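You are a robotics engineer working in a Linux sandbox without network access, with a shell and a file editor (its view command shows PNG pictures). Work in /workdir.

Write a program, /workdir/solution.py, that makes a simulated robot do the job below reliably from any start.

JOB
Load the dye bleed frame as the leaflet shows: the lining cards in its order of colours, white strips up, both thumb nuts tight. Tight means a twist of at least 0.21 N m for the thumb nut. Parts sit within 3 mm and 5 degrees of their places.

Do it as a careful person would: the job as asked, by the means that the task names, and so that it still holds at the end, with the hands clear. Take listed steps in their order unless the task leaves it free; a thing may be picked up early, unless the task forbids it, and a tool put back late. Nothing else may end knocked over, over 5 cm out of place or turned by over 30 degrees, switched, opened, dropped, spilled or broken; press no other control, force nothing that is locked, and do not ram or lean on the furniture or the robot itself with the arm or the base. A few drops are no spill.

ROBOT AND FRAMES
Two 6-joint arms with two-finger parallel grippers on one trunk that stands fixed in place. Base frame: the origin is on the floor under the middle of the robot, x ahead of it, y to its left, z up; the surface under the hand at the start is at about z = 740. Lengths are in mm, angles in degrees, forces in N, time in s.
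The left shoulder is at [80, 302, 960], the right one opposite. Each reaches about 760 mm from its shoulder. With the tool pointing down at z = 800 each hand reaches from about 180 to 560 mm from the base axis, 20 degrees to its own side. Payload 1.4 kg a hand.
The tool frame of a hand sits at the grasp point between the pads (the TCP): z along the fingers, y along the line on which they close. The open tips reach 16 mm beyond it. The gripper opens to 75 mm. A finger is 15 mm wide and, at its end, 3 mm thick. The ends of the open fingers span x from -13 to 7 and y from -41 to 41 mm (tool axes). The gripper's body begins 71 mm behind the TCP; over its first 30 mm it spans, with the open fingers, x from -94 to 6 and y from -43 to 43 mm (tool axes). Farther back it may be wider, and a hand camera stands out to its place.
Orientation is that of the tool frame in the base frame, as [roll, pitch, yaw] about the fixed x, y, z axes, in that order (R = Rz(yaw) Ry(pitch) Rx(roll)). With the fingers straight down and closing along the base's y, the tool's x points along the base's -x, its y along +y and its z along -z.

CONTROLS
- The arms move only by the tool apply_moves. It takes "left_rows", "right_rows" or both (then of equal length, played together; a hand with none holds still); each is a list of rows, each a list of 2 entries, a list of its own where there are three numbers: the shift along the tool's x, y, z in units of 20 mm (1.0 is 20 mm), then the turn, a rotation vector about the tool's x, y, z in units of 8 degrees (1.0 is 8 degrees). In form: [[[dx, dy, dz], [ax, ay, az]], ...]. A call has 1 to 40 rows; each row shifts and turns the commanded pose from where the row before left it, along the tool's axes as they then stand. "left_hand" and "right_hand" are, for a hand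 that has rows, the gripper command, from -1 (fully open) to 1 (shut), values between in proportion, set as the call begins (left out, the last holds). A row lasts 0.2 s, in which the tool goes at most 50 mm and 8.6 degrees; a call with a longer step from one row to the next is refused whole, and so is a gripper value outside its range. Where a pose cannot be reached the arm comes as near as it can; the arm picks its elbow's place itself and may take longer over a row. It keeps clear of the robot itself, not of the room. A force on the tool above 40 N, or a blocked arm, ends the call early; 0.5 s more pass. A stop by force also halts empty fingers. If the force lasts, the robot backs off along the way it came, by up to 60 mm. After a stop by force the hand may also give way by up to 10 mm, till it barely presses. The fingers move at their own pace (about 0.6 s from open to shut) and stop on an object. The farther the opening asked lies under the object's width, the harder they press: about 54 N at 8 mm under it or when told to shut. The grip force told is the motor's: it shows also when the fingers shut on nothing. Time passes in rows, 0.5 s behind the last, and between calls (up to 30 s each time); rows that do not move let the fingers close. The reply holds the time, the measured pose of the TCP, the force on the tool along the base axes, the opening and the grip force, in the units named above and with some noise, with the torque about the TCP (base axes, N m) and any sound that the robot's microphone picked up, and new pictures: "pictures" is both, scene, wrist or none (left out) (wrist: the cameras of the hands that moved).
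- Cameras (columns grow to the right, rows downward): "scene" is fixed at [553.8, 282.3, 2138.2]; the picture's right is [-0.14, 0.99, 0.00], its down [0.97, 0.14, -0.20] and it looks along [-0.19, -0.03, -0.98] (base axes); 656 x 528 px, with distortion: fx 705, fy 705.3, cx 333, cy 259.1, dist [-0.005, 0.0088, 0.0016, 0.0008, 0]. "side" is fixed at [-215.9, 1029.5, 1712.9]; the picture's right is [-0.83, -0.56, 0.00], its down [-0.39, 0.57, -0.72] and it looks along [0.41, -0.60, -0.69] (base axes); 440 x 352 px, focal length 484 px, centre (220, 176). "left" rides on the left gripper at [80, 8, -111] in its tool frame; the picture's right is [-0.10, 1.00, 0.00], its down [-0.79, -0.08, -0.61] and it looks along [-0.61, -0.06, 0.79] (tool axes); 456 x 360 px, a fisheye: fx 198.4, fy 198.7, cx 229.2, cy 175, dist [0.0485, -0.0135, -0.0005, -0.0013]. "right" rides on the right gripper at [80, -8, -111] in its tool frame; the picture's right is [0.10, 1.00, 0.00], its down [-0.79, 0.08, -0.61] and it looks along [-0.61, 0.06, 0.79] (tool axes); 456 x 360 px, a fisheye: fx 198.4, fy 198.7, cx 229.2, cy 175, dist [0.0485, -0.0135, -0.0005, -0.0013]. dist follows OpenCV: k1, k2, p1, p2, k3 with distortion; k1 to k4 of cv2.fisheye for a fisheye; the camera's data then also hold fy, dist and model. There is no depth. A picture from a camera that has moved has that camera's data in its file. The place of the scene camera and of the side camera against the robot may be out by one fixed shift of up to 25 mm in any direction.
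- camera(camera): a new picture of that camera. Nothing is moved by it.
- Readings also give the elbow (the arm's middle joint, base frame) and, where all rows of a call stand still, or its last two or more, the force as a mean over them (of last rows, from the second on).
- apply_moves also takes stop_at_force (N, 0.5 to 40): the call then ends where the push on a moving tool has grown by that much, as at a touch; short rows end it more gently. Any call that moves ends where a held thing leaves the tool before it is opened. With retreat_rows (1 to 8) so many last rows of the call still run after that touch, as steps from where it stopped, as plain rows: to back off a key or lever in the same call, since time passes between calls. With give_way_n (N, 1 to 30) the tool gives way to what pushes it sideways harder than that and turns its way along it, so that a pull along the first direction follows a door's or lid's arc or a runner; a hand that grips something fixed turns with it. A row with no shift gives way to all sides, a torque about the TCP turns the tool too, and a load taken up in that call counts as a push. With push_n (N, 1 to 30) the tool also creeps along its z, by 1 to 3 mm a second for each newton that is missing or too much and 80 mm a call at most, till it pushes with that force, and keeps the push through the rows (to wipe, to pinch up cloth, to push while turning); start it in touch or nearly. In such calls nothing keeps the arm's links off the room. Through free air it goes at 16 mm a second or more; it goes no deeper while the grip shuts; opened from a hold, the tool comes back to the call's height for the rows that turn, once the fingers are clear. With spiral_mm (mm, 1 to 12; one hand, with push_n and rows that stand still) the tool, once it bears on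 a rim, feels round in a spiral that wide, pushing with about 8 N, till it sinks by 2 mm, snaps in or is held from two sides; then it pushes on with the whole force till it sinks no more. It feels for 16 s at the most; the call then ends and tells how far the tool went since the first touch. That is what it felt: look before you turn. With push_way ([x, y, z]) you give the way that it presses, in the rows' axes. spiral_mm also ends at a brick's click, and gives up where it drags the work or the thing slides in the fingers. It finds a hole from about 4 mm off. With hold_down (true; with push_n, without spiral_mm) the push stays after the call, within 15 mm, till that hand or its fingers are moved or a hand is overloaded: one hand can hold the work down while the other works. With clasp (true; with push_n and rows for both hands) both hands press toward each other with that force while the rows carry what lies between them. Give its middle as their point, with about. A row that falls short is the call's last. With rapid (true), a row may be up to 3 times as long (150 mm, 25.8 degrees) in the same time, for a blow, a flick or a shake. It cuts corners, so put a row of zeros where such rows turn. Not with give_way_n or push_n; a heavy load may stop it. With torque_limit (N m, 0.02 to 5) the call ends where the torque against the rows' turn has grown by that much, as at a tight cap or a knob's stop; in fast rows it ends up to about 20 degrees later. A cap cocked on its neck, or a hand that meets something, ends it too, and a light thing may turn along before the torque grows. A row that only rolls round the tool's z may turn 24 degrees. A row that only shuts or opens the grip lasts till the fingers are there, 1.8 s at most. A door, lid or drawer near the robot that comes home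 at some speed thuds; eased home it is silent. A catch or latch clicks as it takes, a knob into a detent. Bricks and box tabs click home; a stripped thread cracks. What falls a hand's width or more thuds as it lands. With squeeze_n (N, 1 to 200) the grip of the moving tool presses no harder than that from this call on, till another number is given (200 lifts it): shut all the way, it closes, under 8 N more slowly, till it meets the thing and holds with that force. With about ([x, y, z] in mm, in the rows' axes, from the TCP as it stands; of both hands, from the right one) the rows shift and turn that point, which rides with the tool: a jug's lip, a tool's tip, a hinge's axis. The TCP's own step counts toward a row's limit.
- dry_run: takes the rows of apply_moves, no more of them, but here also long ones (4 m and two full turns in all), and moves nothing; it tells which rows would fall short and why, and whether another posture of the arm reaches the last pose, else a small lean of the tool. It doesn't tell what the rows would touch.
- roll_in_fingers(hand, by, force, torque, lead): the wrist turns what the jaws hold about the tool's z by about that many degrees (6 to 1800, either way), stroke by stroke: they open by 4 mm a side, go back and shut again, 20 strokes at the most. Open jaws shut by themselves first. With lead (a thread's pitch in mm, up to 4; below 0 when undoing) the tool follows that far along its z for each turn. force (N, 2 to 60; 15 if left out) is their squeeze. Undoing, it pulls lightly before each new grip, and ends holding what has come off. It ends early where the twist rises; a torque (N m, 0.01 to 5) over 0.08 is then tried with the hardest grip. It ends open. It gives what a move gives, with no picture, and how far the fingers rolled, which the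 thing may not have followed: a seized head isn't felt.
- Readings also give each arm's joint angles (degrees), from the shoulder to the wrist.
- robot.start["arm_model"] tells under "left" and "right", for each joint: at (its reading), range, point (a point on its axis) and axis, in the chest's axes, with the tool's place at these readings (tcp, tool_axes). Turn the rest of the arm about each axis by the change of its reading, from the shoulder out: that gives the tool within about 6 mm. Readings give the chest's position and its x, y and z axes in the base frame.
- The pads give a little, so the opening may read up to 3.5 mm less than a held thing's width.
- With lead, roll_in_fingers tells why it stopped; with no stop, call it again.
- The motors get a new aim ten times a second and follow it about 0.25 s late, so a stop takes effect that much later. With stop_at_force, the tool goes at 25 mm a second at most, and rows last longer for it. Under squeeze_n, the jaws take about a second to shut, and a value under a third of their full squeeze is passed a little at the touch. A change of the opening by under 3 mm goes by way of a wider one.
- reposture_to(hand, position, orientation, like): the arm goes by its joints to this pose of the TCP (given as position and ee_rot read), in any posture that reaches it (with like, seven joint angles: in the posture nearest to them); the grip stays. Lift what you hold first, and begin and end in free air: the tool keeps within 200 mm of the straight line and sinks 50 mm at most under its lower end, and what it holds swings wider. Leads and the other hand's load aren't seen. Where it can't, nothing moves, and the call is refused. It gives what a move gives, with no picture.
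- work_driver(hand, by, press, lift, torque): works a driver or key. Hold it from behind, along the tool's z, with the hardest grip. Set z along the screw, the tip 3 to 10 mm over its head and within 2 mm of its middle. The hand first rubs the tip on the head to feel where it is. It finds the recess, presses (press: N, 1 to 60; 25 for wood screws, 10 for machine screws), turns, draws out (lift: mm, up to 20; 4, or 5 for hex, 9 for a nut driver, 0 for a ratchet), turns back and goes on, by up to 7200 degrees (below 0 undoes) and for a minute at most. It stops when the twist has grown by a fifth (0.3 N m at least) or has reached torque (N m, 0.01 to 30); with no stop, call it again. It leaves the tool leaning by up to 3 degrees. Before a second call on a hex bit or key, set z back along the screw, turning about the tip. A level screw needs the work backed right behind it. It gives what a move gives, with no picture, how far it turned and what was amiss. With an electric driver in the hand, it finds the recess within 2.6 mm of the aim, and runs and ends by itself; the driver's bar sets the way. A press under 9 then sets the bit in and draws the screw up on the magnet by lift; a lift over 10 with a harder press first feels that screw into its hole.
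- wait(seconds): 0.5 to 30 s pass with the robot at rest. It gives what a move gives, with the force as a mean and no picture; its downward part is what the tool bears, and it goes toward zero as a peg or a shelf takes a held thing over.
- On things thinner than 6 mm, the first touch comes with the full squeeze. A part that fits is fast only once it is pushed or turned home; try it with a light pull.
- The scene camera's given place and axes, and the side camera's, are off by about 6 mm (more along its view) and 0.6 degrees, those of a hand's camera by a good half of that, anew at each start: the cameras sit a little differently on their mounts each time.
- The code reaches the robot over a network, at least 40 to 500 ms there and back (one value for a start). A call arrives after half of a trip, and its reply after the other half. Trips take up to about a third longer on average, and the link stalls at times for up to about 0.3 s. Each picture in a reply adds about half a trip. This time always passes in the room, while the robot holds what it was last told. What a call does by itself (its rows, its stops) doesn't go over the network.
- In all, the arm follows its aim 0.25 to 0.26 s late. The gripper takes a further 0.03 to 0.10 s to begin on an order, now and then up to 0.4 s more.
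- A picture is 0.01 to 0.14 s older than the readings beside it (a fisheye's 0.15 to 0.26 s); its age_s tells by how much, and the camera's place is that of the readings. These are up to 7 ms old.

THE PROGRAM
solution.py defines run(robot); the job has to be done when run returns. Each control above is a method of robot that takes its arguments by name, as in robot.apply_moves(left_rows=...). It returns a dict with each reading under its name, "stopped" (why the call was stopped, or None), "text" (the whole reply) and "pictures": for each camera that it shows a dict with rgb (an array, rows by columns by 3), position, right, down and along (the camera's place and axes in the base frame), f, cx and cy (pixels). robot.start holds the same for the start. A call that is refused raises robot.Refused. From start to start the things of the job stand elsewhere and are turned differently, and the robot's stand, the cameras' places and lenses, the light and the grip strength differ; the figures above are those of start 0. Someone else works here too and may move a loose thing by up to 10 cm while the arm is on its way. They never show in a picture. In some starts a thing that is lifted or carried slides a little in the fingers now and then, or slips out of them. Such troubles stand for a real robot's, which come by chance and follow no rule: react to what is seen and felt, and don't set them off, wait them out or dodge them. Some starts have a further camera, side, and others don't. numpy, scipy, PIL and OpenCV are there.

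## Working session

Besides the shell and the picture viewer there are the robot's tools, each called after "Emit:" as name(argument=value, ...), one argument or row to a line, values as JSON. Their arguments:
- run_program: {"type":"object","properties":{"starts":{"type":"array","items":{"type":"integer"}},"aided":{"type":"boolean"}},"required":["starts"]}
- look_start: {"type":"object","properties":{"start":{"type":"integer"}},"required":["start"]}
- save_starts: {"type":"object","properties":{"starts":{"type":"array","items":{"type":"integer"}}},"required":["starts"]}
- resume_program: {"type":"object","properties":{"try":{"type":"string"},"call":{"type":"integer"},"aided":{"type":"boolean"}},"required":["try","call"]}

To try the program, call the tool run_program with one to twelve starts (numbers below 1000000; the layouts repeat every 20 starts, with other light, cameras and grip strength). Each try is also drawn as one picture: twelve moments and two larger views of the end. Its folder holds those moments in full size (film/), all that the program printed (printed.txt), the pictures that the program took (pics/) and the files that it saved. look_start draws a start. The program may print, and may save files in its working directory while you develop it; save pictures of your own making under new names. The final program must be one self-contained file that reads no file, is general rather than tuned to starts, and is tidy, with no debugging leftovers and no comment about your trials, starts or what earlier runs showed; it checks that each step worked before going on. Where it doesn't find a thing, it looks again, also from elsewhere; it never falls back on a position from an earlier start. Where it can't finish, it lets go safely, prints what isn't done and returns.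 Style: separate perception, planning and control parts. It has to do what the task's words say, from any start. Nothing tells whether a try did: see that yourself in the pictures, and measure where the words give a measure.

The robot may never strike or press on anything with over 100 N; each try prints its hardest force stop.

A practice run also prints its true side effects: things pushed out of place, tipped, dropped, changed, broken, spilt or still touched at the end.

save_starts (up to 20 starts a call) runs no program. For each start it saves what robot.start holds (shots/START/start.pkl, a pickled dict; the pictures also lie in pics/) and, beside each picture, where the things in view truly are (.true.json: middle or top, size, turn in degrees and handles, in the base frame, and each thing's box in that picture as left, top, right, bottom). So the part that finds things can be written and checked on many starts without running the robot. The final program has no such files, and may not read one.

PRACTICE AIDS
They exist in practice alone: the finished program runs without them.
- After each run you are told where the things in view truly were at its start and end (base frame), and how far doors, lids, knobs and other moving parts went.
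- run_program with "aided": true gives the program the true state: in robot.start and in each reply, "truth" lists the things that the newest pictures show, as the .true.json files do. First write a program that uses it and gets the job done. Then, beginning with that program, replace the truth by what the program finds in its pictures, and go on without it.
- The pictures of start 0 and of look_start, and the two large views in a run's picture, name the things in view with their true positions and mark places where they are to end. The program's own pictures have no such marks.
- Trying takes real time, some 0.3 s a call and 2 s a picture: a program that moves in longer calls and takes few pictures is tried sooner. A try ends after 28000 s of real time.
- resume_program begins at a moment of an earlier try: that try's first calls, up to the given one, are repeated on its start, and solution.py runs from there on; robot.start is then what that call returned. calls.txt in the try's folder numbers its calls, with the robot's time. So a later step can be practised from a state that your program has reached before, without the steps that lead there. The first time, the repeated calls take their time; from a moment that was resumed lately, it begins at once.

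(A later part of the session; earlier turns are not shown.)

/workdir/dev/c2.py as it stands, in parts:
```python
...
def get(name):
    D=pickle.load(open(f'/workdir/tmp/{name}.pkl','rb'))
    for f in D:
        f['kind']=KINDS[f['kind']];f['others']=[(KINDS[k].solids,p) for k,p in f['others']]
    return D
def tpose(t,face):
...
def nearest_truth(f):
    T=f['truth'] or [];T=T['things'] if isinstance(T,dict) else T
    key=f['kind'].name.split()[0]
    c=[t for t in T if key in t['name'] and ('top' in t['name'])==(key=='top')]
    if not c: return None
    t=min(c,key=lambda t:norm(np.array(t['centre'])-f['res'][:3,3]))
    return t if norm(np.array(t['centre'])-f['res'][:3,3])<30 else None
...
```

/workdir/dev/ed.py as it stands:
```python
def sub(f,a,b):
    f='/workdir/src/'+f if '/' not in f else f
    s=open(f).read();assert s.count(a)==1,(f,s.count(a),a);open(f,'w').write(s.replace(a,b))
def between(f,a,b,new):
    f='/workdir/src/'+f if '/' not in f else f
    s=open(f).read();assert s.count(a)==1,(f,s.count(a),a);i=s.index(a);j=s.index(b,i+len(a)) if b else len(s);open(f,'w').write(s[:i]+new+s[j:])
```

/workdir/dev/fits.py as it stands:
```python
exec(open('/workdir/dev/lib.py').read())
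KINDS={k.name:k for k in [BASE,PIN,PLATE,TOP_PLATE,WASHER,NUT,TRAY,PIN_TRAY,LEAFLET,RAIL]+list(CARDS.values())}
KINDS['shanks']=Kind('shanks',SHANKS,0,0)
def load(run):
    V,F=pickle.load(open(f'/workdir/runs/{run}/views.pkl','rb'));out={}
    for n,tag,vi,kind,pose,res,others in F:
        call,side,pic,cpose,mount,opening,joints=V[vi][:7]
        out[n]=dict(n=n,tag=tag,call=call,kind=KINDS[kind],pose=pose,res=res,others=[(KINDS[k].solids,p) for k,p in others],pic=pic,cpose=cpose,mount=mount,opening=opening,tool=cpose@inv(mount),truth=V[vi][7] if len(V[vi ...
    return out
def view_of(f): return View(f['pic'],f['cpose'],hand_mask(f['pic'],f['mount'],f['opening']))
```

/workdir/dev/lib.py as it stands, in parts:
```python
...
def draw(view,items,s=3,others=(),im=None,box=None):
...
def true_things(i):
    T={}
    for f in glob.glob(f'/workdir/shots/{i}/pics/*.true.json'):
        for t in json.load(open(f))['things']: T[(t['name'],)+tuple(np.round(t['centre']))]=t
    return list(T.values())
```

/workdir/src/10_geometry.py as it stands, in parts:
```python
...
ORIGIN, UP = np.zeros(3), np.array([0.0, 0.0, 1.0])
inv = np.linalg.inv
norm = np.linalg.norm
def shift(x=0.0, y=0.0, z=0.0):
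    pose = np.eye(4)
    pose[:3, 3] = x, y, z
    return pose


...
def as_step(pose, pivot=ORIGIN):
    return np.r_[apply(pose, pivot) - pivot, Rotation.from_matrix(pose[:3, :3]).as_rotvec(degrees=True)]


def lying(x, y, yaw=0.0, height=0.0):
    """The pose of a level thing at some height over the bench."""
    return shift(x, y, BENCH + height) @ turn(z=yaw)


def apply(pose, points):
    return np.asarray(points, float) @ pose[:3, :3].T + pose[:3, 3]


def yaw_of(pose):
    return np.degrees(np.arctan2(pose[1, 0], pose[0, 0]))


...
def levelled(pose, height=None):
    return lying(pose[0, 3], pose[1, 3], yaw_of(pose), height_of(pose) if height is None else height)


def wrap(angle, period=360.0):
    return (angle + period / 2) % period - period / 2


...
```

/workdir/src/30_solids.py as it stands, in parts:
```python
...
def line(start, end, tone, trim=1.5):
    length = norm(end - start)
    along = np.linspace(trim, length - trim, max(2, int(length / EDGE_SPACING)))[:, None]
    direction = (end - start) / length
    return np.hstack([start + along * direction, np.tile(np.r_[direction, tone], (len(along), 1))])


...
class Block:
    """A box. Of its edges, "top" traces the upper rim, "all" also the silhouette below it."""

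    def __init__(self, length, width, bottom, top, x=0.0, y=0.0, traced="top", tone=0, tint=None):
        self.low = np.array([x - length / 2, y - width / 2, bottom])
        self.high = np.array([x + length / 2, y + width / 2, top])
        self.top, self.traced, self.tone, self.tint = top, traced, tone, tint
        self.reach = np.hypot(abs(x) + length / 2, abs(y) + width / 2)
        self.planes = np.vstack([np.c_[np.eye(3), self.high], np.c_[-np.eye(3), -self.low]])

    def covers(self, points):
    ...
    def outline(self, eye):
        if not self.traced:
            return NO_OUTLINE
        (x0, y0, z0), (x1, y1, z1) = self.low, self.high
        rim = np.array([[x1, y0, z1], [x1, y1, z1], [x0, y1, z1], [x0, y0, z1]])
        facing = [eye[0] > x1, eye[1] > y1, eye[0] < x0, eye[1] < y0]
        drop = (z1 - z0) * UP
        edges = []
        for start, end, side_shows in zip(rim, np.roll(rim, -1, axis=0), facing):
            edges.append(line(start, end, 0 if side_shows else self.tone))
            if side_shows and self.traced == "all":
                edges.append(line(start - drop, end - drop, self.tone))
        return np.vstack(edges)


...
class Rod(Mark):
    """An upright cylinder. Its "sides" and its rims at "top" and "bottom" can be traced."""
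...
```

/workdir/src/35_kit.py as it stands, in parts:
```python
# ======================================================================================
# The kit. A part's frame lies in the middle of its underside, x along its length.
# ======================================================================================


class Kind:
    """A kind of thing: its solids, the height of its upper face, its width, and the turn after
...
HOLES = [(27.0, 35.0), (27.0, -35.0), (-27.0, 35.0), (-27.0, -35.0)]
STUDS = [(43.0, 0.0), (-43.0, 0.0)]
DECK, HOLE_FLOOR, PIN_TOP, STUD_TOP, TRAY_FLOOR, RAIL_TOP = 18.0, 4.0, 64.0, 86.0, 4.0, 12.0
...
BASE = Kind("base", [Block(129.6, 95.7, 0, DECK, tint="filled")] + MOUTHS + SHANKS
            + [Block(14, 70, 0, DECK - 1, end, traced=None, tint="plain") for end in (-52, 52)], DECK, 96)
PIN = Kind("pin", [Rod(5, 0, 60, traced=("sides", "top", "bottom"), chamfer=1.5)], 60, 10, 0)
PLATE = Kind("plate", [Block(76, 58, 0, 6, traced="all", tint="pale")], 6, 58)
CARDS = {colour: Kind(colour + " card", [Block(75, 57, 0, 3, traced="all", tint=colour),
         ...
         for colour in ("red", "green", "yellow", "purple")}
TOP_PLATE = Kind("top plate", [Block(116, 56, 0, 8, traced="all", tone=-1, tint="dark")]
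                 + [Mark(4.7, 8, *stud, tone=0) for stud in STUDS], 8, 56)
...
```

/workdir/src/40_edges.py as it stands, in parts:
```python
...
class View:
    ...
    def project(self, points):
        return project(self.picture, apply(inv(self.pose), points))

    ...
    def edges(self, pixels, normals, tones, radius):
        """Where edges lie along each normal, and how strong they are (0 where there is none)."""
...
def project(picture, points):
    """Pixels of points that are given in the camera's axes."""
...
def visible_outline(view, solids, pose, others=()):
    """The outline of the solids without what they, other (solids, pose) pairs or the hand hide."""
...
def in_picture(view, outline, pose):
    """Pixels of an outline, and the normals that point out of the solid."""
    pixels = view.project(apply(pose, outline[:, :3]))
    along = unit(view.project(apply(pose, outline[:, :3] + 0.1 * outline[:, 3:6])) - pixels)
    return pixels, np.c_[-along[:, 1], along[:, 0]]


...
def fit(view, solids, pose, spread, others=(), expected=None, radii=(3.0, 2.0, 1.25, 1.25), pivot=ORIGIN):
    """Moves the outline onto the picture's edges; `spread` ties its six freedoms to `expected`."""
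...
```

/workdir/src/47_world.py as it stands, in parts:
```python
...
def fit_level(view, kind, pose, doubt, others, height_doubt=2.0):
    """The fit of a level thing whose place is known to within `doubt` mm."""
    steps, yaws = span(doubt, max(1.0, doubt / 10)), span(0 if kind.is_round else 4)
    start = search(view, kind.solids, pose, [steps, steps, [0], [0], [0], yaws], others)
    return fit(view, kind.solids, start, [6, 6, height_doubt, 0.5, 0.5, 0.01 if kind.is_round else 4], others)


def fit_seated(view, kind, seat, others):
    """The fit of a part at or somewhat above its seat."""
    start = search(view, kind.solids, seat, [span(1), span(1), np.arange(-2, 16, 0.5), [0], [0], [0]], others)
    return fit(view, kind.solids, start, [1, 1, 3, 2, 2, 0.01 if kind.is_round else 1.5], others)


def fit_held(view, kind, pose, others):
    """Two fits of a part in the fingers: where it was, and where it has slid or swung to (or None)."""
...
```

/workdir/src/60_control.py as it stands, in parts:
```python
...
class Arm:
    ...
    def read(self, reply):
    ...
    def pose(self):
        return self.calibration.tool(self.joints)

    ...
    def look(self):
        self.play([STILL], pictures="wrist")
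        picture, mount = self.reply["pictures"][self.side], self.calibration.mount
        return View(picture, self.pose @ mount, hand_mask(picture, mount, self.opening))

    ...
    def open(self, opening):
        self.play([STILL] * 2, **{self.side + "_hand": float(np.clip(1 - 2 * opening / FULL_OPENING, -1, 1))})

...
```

View /workdir/tmp/a.png

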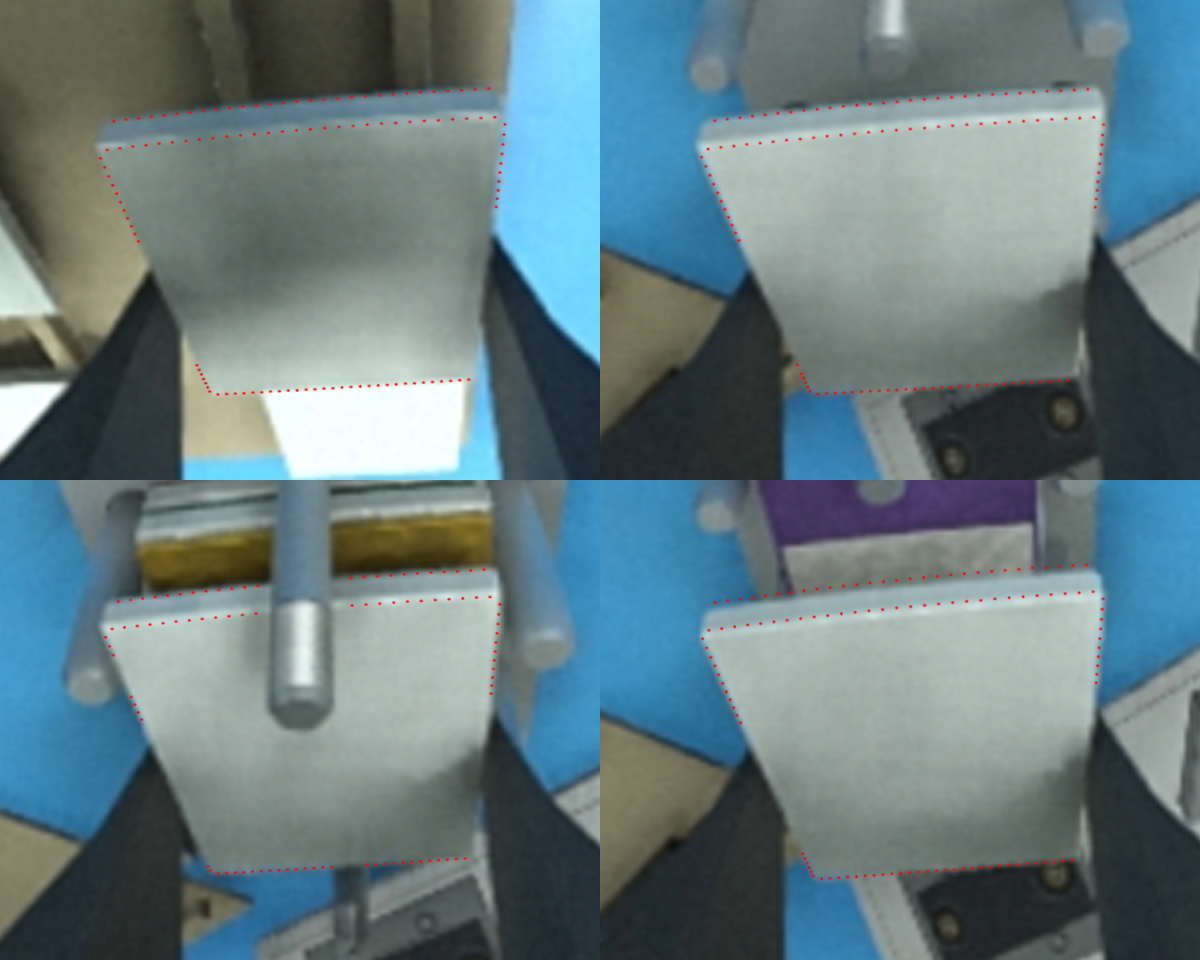

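```bash
cd /workdir && cat > dev/c1.py <<'EOF'
# collects fits with the base fit of the same view
exec(open('/workdir/dev/fits.py').read())
import os
runs=sorted(r for r in os.listdir('runs') if r[:3] in sys.argv[1:])
D=[]
for r in runs:
    try: F=load(r)
    except Exception as e: print(r,e);continue
    deck={}
    for n,f in F.items():
        f['run']=r
        if f['kind'] is BASE: deck[f['call']]=f['res']
        f['deck']=deck.get(f['call'])
        f['kind']=f['kind'].name
        f['others']=[([k for k,v in KINDS.items() if v.solids is s][0],p) for s,p in f['others']]
        D.append(f)
pickle.dump([f for f in D if 'card' in f['kind']],open('tmp/cards.pkl','wb'))
for name,k in (('plates','plate'),('tops','top plate'),('pins','pin'),('washers','washer'),('nuts','thumb nut')):
    pickle.dump([f for f in D if f['kind']==k],open(f'tmp/{name}.pkl','wb'))
EOF
python3 dev/c1.py 019 020
cat > dev/c4.py <<'EOF'
exec(open('/workdir/dev/c2.py').read().split("if __name__")[0])
def rel_error(f,pose):
    T=f['truth'];T=T['things'] if isinstance(T,dict) else T
    b=[t for t in T or [] if t['name']=='frame base'];t=nearest_truth(f)
    if not b or t is None or f['deck'] is None: return None
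    b=b[0];deck=levelled(f['deck']);yaw=yaw_of(deck)+wrap(b['yaw']-yaw_of(deck),180);B=lying(*b['centre'][:2],yaw)
    true=apply(inv(B),t['centre']);mine=apply(inv(f['deck'])@pose,[0,0,f['kind'].face/2])
    e=true-mine;cam=apply(inv(f['deck']),f['cpose'][:3,3])-mine
    s=np.sign(cam[0]);return np.array([s*e[0],s*e[1],e[2],wrap(t['yaw']-yaw-yaw_of(inv(f['deck'])@pose),180)])
def stats(L,poses,by_run=False):
    E=[(f['run'],rel_error(f,p)) for f,p in zip(L,poses)];E=[(r,e) for r,e in E if e is not None]
    A=np.array([e for r,e in E]);med=np.median(A,0);print('  n',len(A),'median',med,'mad',1.48*np.median(abs(A-med),0),'p95',np.percentile(abs(A-med),95,axis=0))
    if by_run:
        for r in sorted({r for r,e in E}): a=np.array([e for q,e in E if q==r]);print('    ',r,len(a),np.median(a,0))
if __name__=='__main__':
  for name in ('plates','cards','tops','washers','nuts','pins'):
    L=[f for f in get(name) if f['tag']=='held' and f['deck'] is not None];print(name);stats(L,[f['res'] for f in L],name=='plates')
EOF
python3 dev/c4.py
```

```text
plates
  n 284 median [ 1.51 -0.25  0.76 -0.03] mad [0.69 0.4  0.42 0.38] p95 [1.27 0.75 0.79 0.89]
     019_start10 46 [ 1.5  -0.26  0.58 -0.1 ]
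     019_start11 72 [ 1.99 -0.22  0.79  0.01]
     019_start15 23 [ 0.6  -0.15  0.87 -0.1 ]
     019_start17 30 [ 1.92 -0.47  0.71  0.78]
     020_start1000 12 [ 1.36 -0.44  0.68 -0.2 ]
     020_start1002 7 [ 1.43  0.4   0.98 -0.35]
     020_start1005 11 [ 0.6  -0.11  0.39 -0.31]
     020_start1008 3 [ 2.06 -0.51  0.14 -0.09]
     020_start1010 50 [ 1.56 -0.46  0.8  -0.12]
     020_start1011 1 [ 2.59 -0.74  0.55 -0.31]
     020_start1012 4 [ 1.8  -0.17  0.53 -0.2 ]
     020_start1013 14 [0.8  0.14 1.05 0.22]
     020_start1014 2 [ 1.73 -0.28  0.59  0.58]
     020_start1015 9 [1.07 0.12 0.94 0.04]
cards
  n 148 median [ 0.62 -0.15 -0.02 -0.02] mad [0.5  0.4  0.36 0.26] p95 [0.93 0.64 0.73 0.98]
tops
numpy/_core/fromnumeric.py:3860: RuntimeWarning: Mean of empty slice.
  return _methods._mean(a, axis=axis, dtype=dtype,
numpy/_core/_methods.py:144: RuntimeWarning: invalid value encountered in scalar divide
  ret = ret.dtype.type(ret / rcount)
Traceback (most recent call last):
  File "/workdir/dev/c4.py", line 17, in <module>
    L=[f for f in get(name) if f['tag']=='held' and f['deck'] is not None];print(name);stats(L,[f['res'] for f in L],name=='plates')
                                                                                       ~~~~~^^^^^^^^^^^^^^^^^^^^^^^^^^^^^^^^^^^^^^^^
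  File "/workdir/dev/c4.py", line 12, in stats
    A=np.array([e for r,e in E]);med=np.median(A,0);print('  n',len(A),'median',med,'mad',1.48*np.median(abs(A-med),0),'p95',np.percentile(abs(A-med),95,axis=0))
                                                                                                                             ~~~~~~~~~~~~~^^^^^^^^^^^^^^^^^^^^^^
IndexError: index -1 is out of bounds for axis 0 with size 0
```

```bash
cd /workdir && python3 - <<'EOF'
import re
s=open('dev/c1.py').read()
s=s.replace("""        if f['kind'] is BASE: deck[f['call']]=f['res']
""","""        f['others']=[([k for k,v in KINDS.items() if v.solids is s][0],p) for s,p in f['others']]
        if f['kind'] is BASE: deck[f['call']]=f['res'];last=f
        if f['call'] in deck: f['deck0']=last['pose'];f['deck_others']=last['others']
""").replace("""        f['kind']=f['kind'].name
        f['others']=[([k for k,v in KINDS.items() if v.solids is s][0],p) for s,p in f['others']]
""","""        f['kind']=f['kind'].name
""")
open('dev/c1.py','w').write(s)
s=open('dev/c2.py').read()
s=s.replace("for k,p in f['others']]\n","for k,p in f['others']];f['deck_others']=[(KINDS[k].solids,p) for k,p in f.get('deck_others',[])]\n")
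s=s.replace("key=f['kind'].name.split()[0]","key=f['kind'].name.split()[0].replace('thumb','nut')").replace("('top' in t['name'])==(key=='top')","('top' in t['name'])==(key=='top')")
open('dev/c2.py','w').write(s)
EOF
python3 dev/c1.py 019 020
cat > dev/c5.py <<'EOF'
exec(open('/workdir/dev/c4.py').read().split("if __name__=='__main__':\n  for")[0])
L=[f for f in get('plates') if f['tag']=='held' and f['deck'] is not None]
T=L[0]['truth'];print([t['name'] for t in T])
ims=[]
for f in [L[i] for i in (1,2,60,130,160,175,190,230,270)]:
    v=view_of(f);s=8;c=v.project(apply(f['deck'],[[43,0,80],[-43,0,80]]));c=c[c[:,1].argmin()]
    raw=cv2.resize(v.rgb[:,:,::-1],None,fx=s,fy=s,interpolation=cv2.INTER_CUBIC)
    im=draw(v,[([Rod(4,18,86,*st,traced=('sides','top'),chamfer=1.0) for st in STUDS],f['deck'])],s,[],raw)
    ims.append(cv2.getRectSubPix(im,(300,300),(float(c[0]*s),float(c[1]*s))))
cv2.imwrite('tmp/a.png',np.vstack([np.hstack(ims[i:i+3]) for i in range(0,9,3)]))
EOF
python3 dev/c5.py
```

```text
['frame base', 'red lining card', 'acrylic plate', 'green lining card', 'acrylic plate', 'yellow lining card', 'acrylic plate', 'acrylic plate', 'purple lining card', 'guide pin', 'guide pin', 'guide pin', 'acrylic plate', 'guide pin', 'brass washer', 'brass washer']
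```

View /workdir/tmp/a.png

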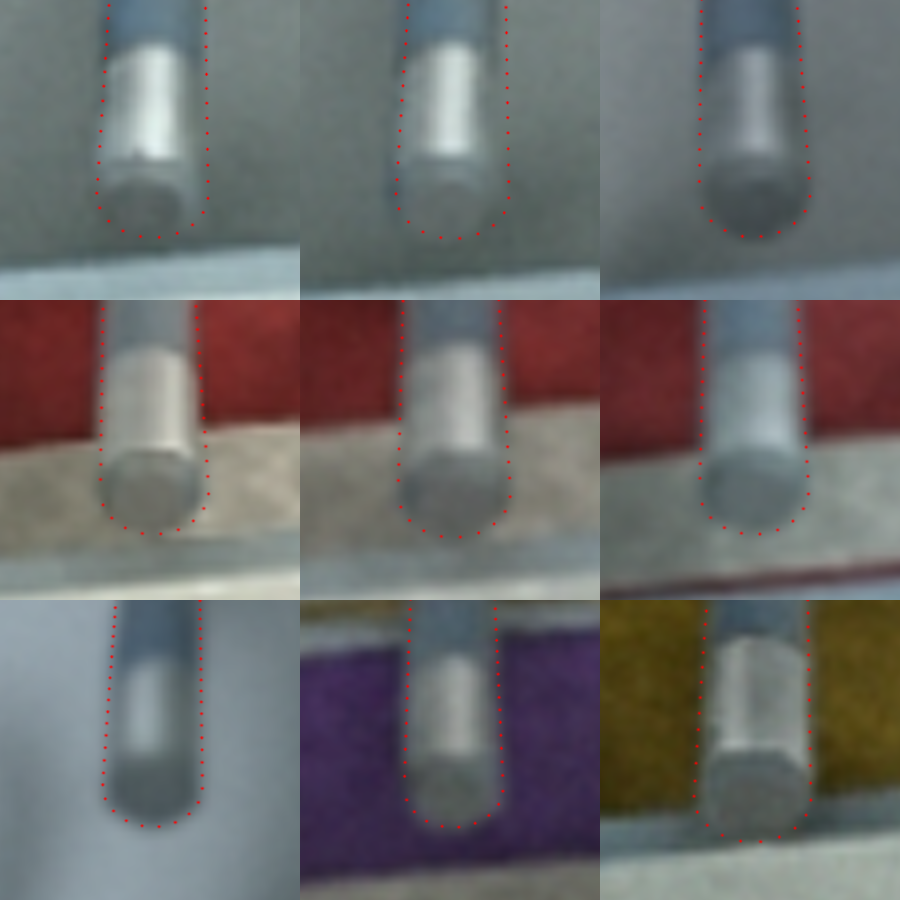

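```bash
cd /workdir && python3 - <<'EOF'
import sys;sys.path.insert(0,'dev')
from ed import *
sub('30_solids.py','''    """A box. Of its edges, "top" traces the upper rim, "all" also the silhouette below it."""
''','''    """A box, of which the "top" rim, the "silhouette" or "all" of these edges are traced."""
''')
sub('30_solids.py','''            edges.append(line(start, end, 0 if side_shows else self.tone))
            if side_shows and self.traced == "all":
                edges.append(line(start - drop, end - drop, self.tone))
''','''            side_shows = side_shows and z1 > z0
            if not side_shows or self.traced != "silhouette":
                edges.append(line(start, end, 0 if side_shows else self.tone))
            if side_shows and self.traced != "top":
                edges.append(line(start - drop, end - drop, self.tone))
''')
EOF
cat > dev/c6.py <<'EOF'
exec(open('/workdir/dev/c4.py').read().split("if __name__=='__main__':\n  for")[0])
D=get('cards');L=[f for f in D if f['tag']=='level'][::2]
V=[view_of(f) for f in L]
from scipy.optimize import minimize
res=[]
for f,v in zip(L,V):
    S=[Block(75,57,0,3,traced='silhouette'),Block(19,54.5,3,3,tone=1)]
    k=Kind('c',S,3,57);r=fit_level(v,k,f['pose'],8,[],3)
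    r=fit(v,S,r.pose,[3,3,3,.5,.5,2],radii=(1.5,1.25))
    if r.support<0.85: continue
    # mean signed miss in mm of each side of each block
    row=[]
    for B in S:
        o=visible_outline(v,[B],r.pose);px,nm=in_picture(v,o,r.pose);off,st=v.edges(px,nm,o[:,6],1.25)
        miss=off[np.arange(len(o)),st.argmax(1)];ok=st.max(1)>0
        out=np.c_[o[:,4],-o[:,3],0*o[:,0]]
        scale=((v.project(apply(r.pose,o[:,:3]+0.1*out))-px)*nm).sum(1)/0.1
        eye=apply(inv(r.pose),v.pose[:3,3]);s=np.sign(eye[0])
        for m in (out[:,0]*s>.9,out[:,0]*s<-.9,abs(out[:,1])>.9):
            row.append(np.median((miss/scale)[m&ok]) if (m&ok).any() else np.nan)
    res.append(row+[r.support])
res=np.array(res);print(len(res),len(L));print('near far side | strip near far side');print(np.nanmedian(res,0),np.nanstd(res,0))
EOF
python3 dev/c6.py
```

```text
26 55
near far side | strip near far side
[ 0.11  0.09  0.08 -0.37 -0.41 -0.23  0.91] [0.12 0.06 0.03 0.15 0.1  0.24 0.03]
```

```bash
cd /workdir && cat > dev/c7.py <<'EOF'
exec(open('/workdir/dev/c4.py').read().split("if __name__=='__main__':\n  for")[0])
name=sys.argv[1]
D=get(name);H=[f for f in D if f['tag']=='held' and f['deck'] is not None]
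VH=[view_of(f) for f in H]
if name=='cards':
    variants={'sil':[Block(75.1,57.1,0,3,traced='silhouette'),Block(18.2,54,3,3,tone=1)],'all':[Block(75.1,57.1,0,3,traced='all'),Block(18.2,54,3,3,tone=1)]}
else:
    variants={f'{t} {c} {d}':[Block(76-d,58-d,c,6-c,traced=t)] for t in ('silhouette','all') for c,d in ((0,0),(.5,0),(1,0),(0,.6),(.5,.4))}
for vn,S in variants.items():
    P=[];sup=[]
    for f,v in zip(H,VH):
        p=f['res']
        for _ in range(3): r=fit(v,S,p,[1.5,0.5,1.5,1.2,1.3,1],f['others'],pivot=3*UP,radii=(2,1.25));p=r.pose
        P.append(p);sup.append(r.support)
    print(vn,'support',np.percentile(sup,[2,10,50]));stats(H,P)
EOF
python3 dev/c7.py cards; python3 dev/c7.py plates
```

```text
sil support [0.87 0.91 0.96]
  n 148 median [ 0.83 -0.15  0.02 -0.05] mad [0.51 0.41 0.38 0.25] p95 [0.93 0.64 0.7  1.  ]
all support [0.83 0.87 0.93]
  n 148 median [ 0.76 -0.14  0.02 -0.07] mad [0.51 0.4  0.34 0.25] p95 [0.98 0.64 0.68 1.01]
silhouette 0 0 support [0.8  0.89 0.94]
  n 284 median [ 1.84 -0.27  0.82  0.01] mad [0.46 0.4  0.42 0.4 ] p95 [0.99 0.72 0.73 0.84]
silhouette 0.5 0 support [0.81 0.88 0.94]
  n 284 median [ 1.07 -0.23  0.14 -0.12] mad [0.48 0.4  0.43 0.39] p95 [0.88 0.7  0.74 0.85]
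silhouette 1 0 support [0.84 0.89 0.94]
  n 284 median [ 0.26 -0.18 -0.54 -0.23] mad [0.5  0.41 0.44 0.37] p95 [0.87 0.72 0.73 0.89]
silhouette 0 0.6 support [0.82 0.88 0.94]
  n 284 median [ 0.79 -0.21  0.01  0.06] mad [0.47 0.4  0.41 0.39] p95 [0.91 0.74 0.74 0.86]
silhouette 0.5 0.4 support [0.85 0.88 0.94]
  n 284 median [ 0.35 -0.18 -0.41 -0.09] mad [0.47 0.43 0.42 0.38] p95 [0.84 0.74 0.73 0.84]
all 0 0 support [0.67 0.7  0.75]
  n 284 median [ 1.52 -0.24  0.73 -0.02] mad [0.7  0.41 0.41 0.4 ] p95 [1.32 0.73 0.81 0.85]
all 0.5 0 support [0.88 0.91 0.95]
  n 284 median [ 1.   -0.23  0.16 -0.1 ] mad [0.48 0.39 0.43 0.36] p95 [0.83 0.72 0.81 0.84]
all 1 0 support [0.76 0.86 0.94]
  n 284 median [ 0.43 -0.2  -0.55 -0.19] mad [0.56 0.42 0.44 0.37] p95 [0.94 0.72 0.78 0.86]
all 0 0.6 support [0.68 0.7  0.78]
  n 284 median [ 0.45 -0.17 -0.1   0.01] mad [0.69 0.43 0.41 0.41] p95 [1.3  0.76 0.76 0.84]
all 0.5 0.4 support [0.88 0.91 0.95]
  n 284 median [ 0.27 -0.19 -0.4  -0.08] mad [0.48 0.41 0.42 0.35] p95 [0.82 0.74 0.77 0.88]
```

```bash
cd /workdir && python3 - <<'EOF'
exec(open('/workdir/dev/c4.py').read().split("if __name__=='__main__':\n  for")[0])
import collections
print(collections.Counter(t['name'] for i in range(3) for t in true_things(i)))
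for name in ('tops','washers','nuts','pins'):
    L=[f for f in get(name) if f['tag']=='held' and f['deck'] is not None];print(name,len(L))
    try: stats(L,[f['res'] for f in L])
    except Exception as e: print('none')
EOF
grep -h "FILL\|CAUGHT\|passed" runs/019_start11/out.txt | tail -22; grep -h "twist" runs/019_start11/out.txt | tail -22
```

```text
Counter({'acrylic plate': 15, 'guide pin': 12, 'brass washer': 6, 'frame base': 3, 'red lining card': 3, 'green lining card': 3, 'yellow lining card': 3, 'purple lining card': 3})
tops 13
none
washers 25
  n 25 median [-0.35  0.05 -1.24 89.53] mad [0.8  0.29 0.69 0.51] p95 [  1.15   0.56   0.96 179.43]
nuts 26
none
pins 262
  n 96 median [-0.01 -0.79 -2.02 15.84] mad [ 1.61  1.75  2.53 24.78] p95 [ 8.7   6.64 46.92 54.94]
 906.9 #511   passed 64.0 plate
 915.3 #516 === FILL 11 purple card
 952.6 #535   passed 86.0 purple card
 962.7 #542   passed 64.0 purple card
 970.2 #547 === FILL 12 plate
1018.5 #573   passed 86.0 plate
1037.4 #587   passed 64.0 plate
1044.8 #592 === FILL 13 top plate
1102.2 #629   passed 86.0 top plate
1110.5 #634 === FILL 14 washer
1146.4 #653   passed 86.0 washer
1153.5 #658 === FILL 15 washer
1194.7 #680   CAUGHT 86.0 washer
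1217.9 #697   passed 86.0 washer
1225.2 #702 === FILL 16 thumb nut
1266.8 #722   passed 86.0 thumb nut
1651.2 #947 === FILL 17 thumb nut
1688.0 #967   CAUGHT 86.0 thumb nut
1705.1 #979   CAUGHT 86.0 thumb nut
1716.8 #987   CAUGHT 86.0 thumb nut
1732.5 #998   CAUGHT 86.0 thumb nut
1752.4 #1012   passed 86.0 thumb nut
2122.2 #1226       twist 0.31 [-0.12  0.08  0.27] [0.5 0.4 3.9] yaw -170.6
2123.3 #1227       twist 0.37 [-0.13 -0.1   0.32] [ 0.3 -0.1  3.3] yaw -173.2
2124.4 #1228       twist 0.29 [-0.08  0.09  0.26] [ 1.5 -0.9  3.4] yaw -175.7
2125.4 #1229       twist 0.38 [-0.11 -0.17  0.34] [-1.8 -0.2  4.2] yaw -178.1
2126.5 #1230       twist 0.37 [-0.04 -0.07  0.36] [0.6 0.4 1.5] yaw 179.4
2127.6 #1231       twist 0.36 [-0.01 -0.04  0.36] [-0.3 -0.6  1.9] yaw 177.1
2128.7 #1232       twist 0.42 [-0.09  0.02  0.39] [ 0.9 -0.6  2.9] yaw 174.4
2129.8 #1233       twist 0.40 [-0.05  0.06  0.38] [ 2.3 -0.3  4.2] yaw 172.2
2130.8 #1234       twist 0.44 [-0.09 -0.06  0.41] [-2.5  0.6  2.8] yaw 169.7
2132.0 #1235       twist 0.37 [ 0.13 -0.16  0.43] [-2.3 -1.5  3.1] yaw 167.5
2133.1 #1236       twist 0.39 [-0.04 -0.05  0.38] [-1.7 -0.6  2.8] yaw 164.9
2134.1 #1237       twist 0.40 [ 0.04 -0.06  0.42] [-3.2  0.1  1.8] yaw 162.5
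2135.4 #1238       twist 0.41 [ 0.12 -0.03  0.45] [-1.1 -0.3  0.1] yaw 160.0
2136.4 #1239       twist 0.39 [0.06 0.01 0.41] [-2.6 -0.3  1.8] yaw 157.6
2137.5 #1240       twist 0.40 [-0.05 -0.06  0.39] [-3.3  0.6 -0.9] yaw 155.4
2138.6 #1241       twist 0.46 [ 0.04 -0.06  0.48] [-2.7 -0.3 -0.2] yaw 152.7
2139.6 #1242       twist 0.47 [ 0.1  -0.05  0.51] [-4.6  0.   0.9] yaw 150.3
2140.7 #1243       twist 0.43 [ 0.07 -0.16  0.48] [-4.8 -0.6  0. ] yaw 147.8
2141.8 #1244       twist 0.53 [-0.06  0.01  0.51] [-2.5 -0.5  0.2] yaw 145.5
2157.6 #1253       twist 0.19 [-0.1   0.49  0.35] [ 6.3 -1.5  1.3] yaw -98.6
2158.7 #1254       twist 0.47 [-0.14  0.02  0.47] [ 0.4 -0.6  1.3] yaw -100.1
2159.7 #1255       twist 0.52 [-0.08 -0.06  0.49] [ 2.1 -2.2  3.8] yaw -102.5
numpy/_core/fromnumeric.py:3860: RuntimeWarning: Mean of empty slice.
  return _methods._mean(a, axis=axis, dtype=dtype,
numpy/_core/_methods.py:144: RuntimeWarning: invalid value encountered in scalar divide
  ret = ret.dtype.type(ret / rcount)
```

```bash
cd /workdir && awk '$1>2060' runs/019_start11/out.txt | cut -c1-150 | grep -v "twist 0.[23]" | head -70; cat runs/019_start11/printed.txt | head; ls runs/019_start11/ | grep -v "^v\|snap"
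```

```text
2060.1 #1180       twist -0.09 [0.   0.31 0.02] [0.3 0.7 0.7] yaw -107.8
2061.4 #1181       twist 0.15 [-0.17 -0.25  0.04] [ 3.5 -0.7  0.8] yaw -117.1
2063.7 #1183       twist 0.12 [-0.14 -0.12  0.05] [ 0.4  0.2 -0.7] yaw -129.6
2065.0 #1184       twist 0.11 [-0.18 -0.12  0.03] [ 2.4 -0.2  0. ] yaw -139.7
2066.2 #1185       twist 0.07 [-0.17  0.02  0.02] [2.6 0.  0.6] yaw -149.6
2067.5 #1186       twist 0.17 [-0.19 -0.08  0.09] [1.8 0.1 0.8] yaw -159.6
2068.7 #1187       twist 0.12 [-0.13  0.01  0.07] [ 1.5  0.7 -0.2] yaw -169.5
2070.0 #1188       twist 0.10 [-0.15 -0.05  0.05] [-0.3  1.1  1.3] yaw -179.8
2071.4 #1189       twist 0.10 [-0.02 -0.08  0.1 ] [-2.6  0.7  2.7] yaw 170.4
2072.9 #1190       twist 0.05 [-0.07 -0.27  0.06] [-6.5  1.3  0.2] yaw 160.3
2074.4 #1191       twist 0.10 [-0.1  -0.02  0.07] [0.1 0.6 1.1] yaw 150.2
2075.7 #1192       twist 0.18 [-0.12  0.31  0.08] [-0.9  1.5 -0.5] yaw 140.6
2076.8 #1193       twist 0.11 [-0.09  0.19  0.04] [-1.3  0.   2. ] yaw 137.9
2078.0 #1194       twist 0.12 [-0.01  0.25  0.05] [-0.2  0.6  2.2] yaw 127.8
2079.3 #1195       twist -0.03 [ 0.02 -0.34  0.08] [-5.7  0.8  0.4] yaw 117.6
2080.5 #1196       twist 0.10 [0.04 0.25 0.02] [-2.6 -0.5  1.3] yaw 107.7
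2081.8 #1197       twist -0.01 [-0.03 -0.17  0.05] [-4.3  0.6 -0.2] yaw 97.5
2083.1 #1198       twist -0.17 [-0.01 -0.58  0.03] [-6.2  0.9  0.2] yaw 87.2
2084.3 #1199       twist -0.02 [-0.03 -0.13  0.03] [-3.8  0.9  1.3] yaw 77.4
2085.6 #1200       twist 0.16 [0.   0.26 0.08] [0.7 0.6 0.6] yaw 67.8
2086.8 #1201       twist 0.01 [ 0.1  -0.24  0.07] [-7.3  0.8 -0.4] yaw 63.2
2096.7 #1205     seated thumb nut [ 0.83 -0.67  0.58  0.86 -0.21  0.  ] sup 0.49 ev 6 z 69.8 v456
2099.4 #1207     settle True [-0.61  0.26 -0.93  0.21  0.25  0.27]
2102.3 #1208   shut 26.7 tips [76.45 76.54 79.98 80.07] [ 4.7 -0.7  2. ]
2103.5 #1209       twist 0.16 [-0.12 -0.29  0.05] [ 2.2 -1.2  0.7] yaw -107.1
2104.8 #1210       twist 0.16 [-0.13 -0.15  0.09] [ 2.1 -0.3  1.9] yaw -116.6
2111.4 #1216       twist 0.08 [0.06 0.17 0.14] [ 3.2 -1.4  1.9] yaw -139.5
2121.2 #1225       twist 0.40 [-0.15 -0.1   0.34] [1.6 0.3 2.8] yaw -168.3
2128.7 #1232       twist 0.42 [-0.09  0.02  0.39] [ 0.9 -0.6  2.9] yaw 174.4
2129.8 #1233       twist 0.40 [-0.05  0.06  0.38] [ 2.3 -0.3  4.2] yaw 172.2
2130.8 #1234       twist 0.44 [-0.09 -0.06  0.41] [-2.5  0.6  2.8] yaw 169.7
2134.1 #1237       twist 0.40 [ 0.04 -0.06  0.42] [-3.2  0.1  1.8] yaw 162.5
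2135.4 #1238       twist 0.41 [ 0.12 -0.03  0.45] [-1.1 -0.3  0.1] yaw 160.0
2137.5 #1240       twist 0.40 [-0.05 -0.06  0.39] [-3.3  0.6 -0.9] yaw 155.4
2138.6 #1241       twist 0.46 [ 0.04 -0.06  0.48] [-2.7 -0.3 -0.2] yaw 152.7
2139.6 #1242       twist 0.47 [ 0.1  -0.05  0.51] [-4.6  0.   0.9] yaw 150.3
2140.7 #1243       twist 0.43 [ 0.07 -0.16  0.48] [-4.8 -0.6  0. ] yaw 147.8
2141.8 #1244       twist 0.53 [-0.06  0.01  0.51] [-2.5 -0.5  0.2] yaw 145.5
2149.6 #1248     seated thumb nut [-0.25  0.41  2.12  0.4  -0.33 -0.  ] sup 0.62 ev 12 z 69.9 v457
2153.6 #1251     settle True [-0.82 -0.05 -0.47  0.86 -0.12 -0.03]
2156.5 #1252   shut 26.3 tips [77.04 76.93 80.47 80.37] [0.  0.5 0.5]
2157.6 #1253       twist 0.19 [-0.1   0.49  0.35] [ 6.3 -1.5  1.3] yaw -98.6
2158.7 #1254       twist 0.47 [-0.14  0.02  0.47] [ 0.4 -0.6  1.3] yaw -100.1
2159.7 #1255       twist 0.52 [-0.08 -0.06  0.49] [ 2.1 -2.2  3.8] yaw -102.5
2165.2 #1259     level base [ 0.25 -0.81 -0.62  0.12  0.37  0.13] sup 0.91 ev 65 z -0.6 v458
2165.2 #1259     seated thumb nut [-0.02  0.34  0.36  0.1  -0.49  0.  ] sup 0.58 ev 13 z 71.0 v459
2170.8 #1260 END built 18 cpu 70
The frame is loaded and both thumb nuts are tight.









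calls.txt
film
film.png
out.txt
pics
printed.txt
solution.py
```

```bash
cd /workdir && python3 - <<'EOF'
import sys;sys.path.insert(0,'dev')
from ed import *
between('35_kit.py','PLATE = Kind("plate"','TOP_PLATE =','''PLATE = Kind("plate", [Block(75, 57, 0, 6, traced="silhouette", tint="pale")], 6, 58)
CARDS = {colour: Kind(colour + " card", [Block(74.7, 56.7, 0, 3, traced="silhouette", tint=colour),
                                         Block(18.1, 53.7, 3, 3, tone=1, tint="plain")], 3, 57)
         for colour in ("red", "green", "yellow", "purple")}
''')
sub('35_kit.py',"# The kit. A part's frame lies in the middle of its underside, x along its length.\n","# The kit. A part's frame lies in the middle of its underside, x along its length.\n# Bevelled parts are modelled as small as they look.\n")
EOF
cat > dev/c8.py <<'EOF'
exec(open('/workdir/dev/c4.py').read().split("if __name__=='__main__':\n  for")[0])
for name in ('cards','plates'):
    D=get(name);H=[f for f in D if f['tag']=='held' and f['deck'] is not None];P=[];sup=[];slid=0
    for f in H:
        v=view_of(f);r,s=fit_held(v,f['kind'],f['pose'],f['others']);r,s2=fit_held(v,f['kind'],(s or r).pose,f['others']);slid+=s2 is not None;P.append((s2 or r).pose);sup.append(r.support)
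    print(name,'held support',np.percentile(sup,[0,2,10,50]),'slid again',slid);stats(H,P)
    for tag in ('level','seated'):
        R=[]
        for f in D:
            if f['tag']!=tag: continue
            v=view_of(f);r=fit_level(v,f['kind'],f['pose'],10,f['others']) if tag=='level' else fit_seated(v,f['kind'],f['pose'],f['others'])
            R.append(np.r_[r.support,as_step(inv(f['pose'])@r.pose)])
            if r.support<0.75: print('   low',tag,f['run'],f['n'],R[-1])
        R=np.array(R);print(' ',tag,len(R),np.percentile(R[:,0],[0,5,50]),np.median(R,0),R.std(0))
EOF
python3 dev/c8.py
```

```text
cards held support [0.83 0.87 0.9  0.96] slid again 0
  n 148 median [ 0.09 -0.11 -0.49 -0.02] mad [0.52 0.39 0.39 0.26] p95 [0.98 0.66 0.74 0.99]
   low level 020_start1005 64 [ 0.64 -6.24 -0.99  4.04  0.29  1.56  0.55]
   low level 020_start1005 66 [ 0.62 -2.21  2.81  0.93  0.39  1.67 -2.27]
   low level 020_start1005 101 [ 0.71  2.05 -1.38  4.22  0.27  0.42  0.52]
   low level 020_start1005 105 [ 0.7  -0.08  0.73  4.39  0.2   0.39  0.46]
   low level 020_start1005 109 [ 0.63  1.99 -0.51  1.8   0.14  1.1   0.35]
   low level 020_start1005 113 [ 0.61  0.49 -0.75  1.89  0.13  1.07 -0.06]
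   low level 020_start1013 73 [ 0.73 -4.68 -0.67  0.05 -0.05  1.5   0.37]
  level 110 [0.61 0.72 0.86] [ 0.86  1.07 -0.66  2.86  0.25  0.33  0.1 ] [0.08 2.09 1.25 1.63 0.2  0.35 0.65]
  seated 12 [0.83 0.85 0.89] [ 0.89  0.12  0.09 -0.07 -0.03 -0.34  0.25] [0.04 0.46 1.05 0.43 0.24 0.18 0.38]
plates held support [0.82 0.86 0.88 0.94] slid again 2
  n 284 median [ 0.13 -0.17 -0.51  0.11] mad [0.46 0.41 0.43 0.4 ] p95 [0.87 0.73 0.8  0.93]
  level 105 [0.84 0.95 1.  ] [ 1.   -1.05 -0.16  0.47  0.1  -0.1  -0.13] [0.03 1.85 2.67 0.71 0.16 0.62 0.35]
  seated 14 [0.97 0.97 0.99] [ 0.99 -0.55 -0.28  0.18  0.47 -2.93 -0.14] [0.01 0.33 0.43 0.3  0.28 0.83 0.23]
```

```bash
cd /workdir && cat > dev/c9.py <<'EOF'
exec(open('/workdir/dev/c4.py').read().split("if __name__=='__main__':\n  for")[0])
D=[f for f in get('pins') if f['tag']=='seated' and f['deck'] is not None]
yes=[];no=[]
for f in D:
    v=view_of(f);deck=f['deck'];others=f['others']
    r=fit_seated(v,PIN,f['pose'],others);yes.append((r.support,r.evidence,(inv(f['pose'])@r.pose)[2,3]))
    built=[p for s,p in others if s is PIN.solids]+[f['pose']]
    for h in HOLES:
        seat=deck@shift(*h,HOLE_FLOOR)
        if min(norm((seat-p)[:3,3]) for p in built)>20:
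            r=fit_seated(v,PIN,seat,others+[(PIN.solids,f['pose'])]);no.append((r.support,r.evidence,(inv(seat)@r.pose)[2,3]))
for n,a in (('present',yes),('absent',no)):
    print(n,len(a));print(np.percentile(a,[0,2,10,50,90,98,100],axis=0).T)
EOF
python3 dev/c9.py; grep -h "left the fingers" -B3 runs/019_start0/out.txt runs/019_start2/out.txt | cut -c1-120; grep -c FILL runs/019_start0/out.txt runs/019_start2/out.txt; cat dev/drops.py | head -60
```

```text
present 67
[[ 0.53  0.62  0.73  0.92  1.    1.    1.  ]
 [ 0.33  1.7   5.14 15.5  25.37 26.73 27.26]
 [-3.38 -2.62 -1.21  0.24  1.72  3.21  4.29]]
absent 107
[[  0.     0.     0.1    0.22   0.36   0.57   0.67]
 [-12.64 -11.11  -9.85  -6.7    0.     9.59  14.02]
 [ -4.77  -3.91  -3.04  -2.     0.41  14.01  16.98]]
runs/019_start0/out.txt:7
runs/019_start2/out.txt:5

# ---- drop survey (development)
START=int(os.getcwd().split('start')[-1]);RNG=np.random.default_rng(START)
class Dropped(Exception): pass
PLAN=[None];DATA=[]
def things_of(reply):
    T=reply.get('truth') or [];return T['things'] if isinstance(T,dict) else T
def _maybe(r,c,*a,**k):
    if PLAN[0] is None: return
    stage='approach' if k.get('clear') else 'hover86' if c.part()[2,3]>80 else 'low' if c.part()[2,3]>66 else 'x'
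    if stage==PLAN[0]:
        say('DROP',stage,c.part()[:3,3]);c.arm.open(c.slot.kind.width+5);c.arm.play([STILL]*3);raise Dropped()
wrapf(Insertion,'watch',_maybe)
_fill=Job.fill
def fill2(j,slot):
    PLAN[0]=None if slot.kind is PIN else RNG.choice(['approach','approach','approach','hover86','low'])
    try: return _fill(j,slot)
    except Dropped: pass
    arm=j.builder;arm.load=None;arm.rise(50);views=[];T=[]
    for yaw in (0,70,-70):
        v=j.look_at(arm,j.world.base.pose[:3,3]+30*UP,yaw,10,150)
        if v: views.append((v.picture,v.pose,arm.calibration.mount,arm.opening));T=T or things_of(arm.reply);keep(v,[],'fallen')
    j.park(arm);r=j.robot.camera(camera='scene');T+=things_of(r);p=r['pictures']['scene']
    DATA.append(dict(stage=PLAN[0],kind=slot.kind.name,views=views,scene=(p,camera_pose(p)@j.scene_error),truth=T,base=j.world.base.pose,built=[(k.name,s) for k,s in j.world.built],seat=slot.seat,cal={k:v for k,v in arm.calibration.__dict__.items() if k!='sightings'},side=arm.side))
    pickle.dump(DATA,open('drops.pkl','wb'))
    b=[t for t in T if t['name']=='frame base'][0];B=lying(*b['centre'][:2],b['yaw']);bad=False;seen=set()
    for t in T:
        if ('card' in t['name'] or 'plate' in t['name']) and not(t['tilt']==0 and t['centre'][2] in (753,754,755)) and tuple(t['centre']) not in seen:
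            seen.add(tuple(t['centre']));q=apply(inv(B),t['centre']);say('FELL',PLAN[0],t['name'],q.round(0),'tilt',t['tilt'],'yaw',wrap(t['yaw']-b['yaw'],180))
            bad|=norm(q[:2])<95 and (norm(q[:2])>4 or t['tilt']>3)
    if bad: raise Stop()
    j.world.built.append((slot.kind,slot.seat))
Job.fill=fill2
```

```bash
cd /workdir && cat > dev/c10.py <<'EOF'
exec(open('/workdir/dev/c4.py').read().split("if __name__=='__main__':\n  for")[0])
D=[f for f in get('cards') if f['tag']=='level']
ims=[]
for f in D:
    if (f['run'][-4:],f['n']) in (('1005',64),('1005',66),('1005',101),('1013',73)):
        v=view_of(f);r=fit_level(v,f['kind'],f['pose'],10,f['others']);s=4
        c=v.project(apply(r.pose,[0,0,3]));im=draw(v,[(f['kind'].solids,r.pose)],s,f['others'])
        ims.append(cv2.getRectSubPix(im,(500,400),(float(c[0]*s),float(c[1]*s))))
cv2.imwrite('tmp/a.png',np.vstack([np.hstack(ims[i:i+2]) for i in range(0,len(ims),2)]))
EOF
python3 dev/c10.py
```

```text
(no output)
```

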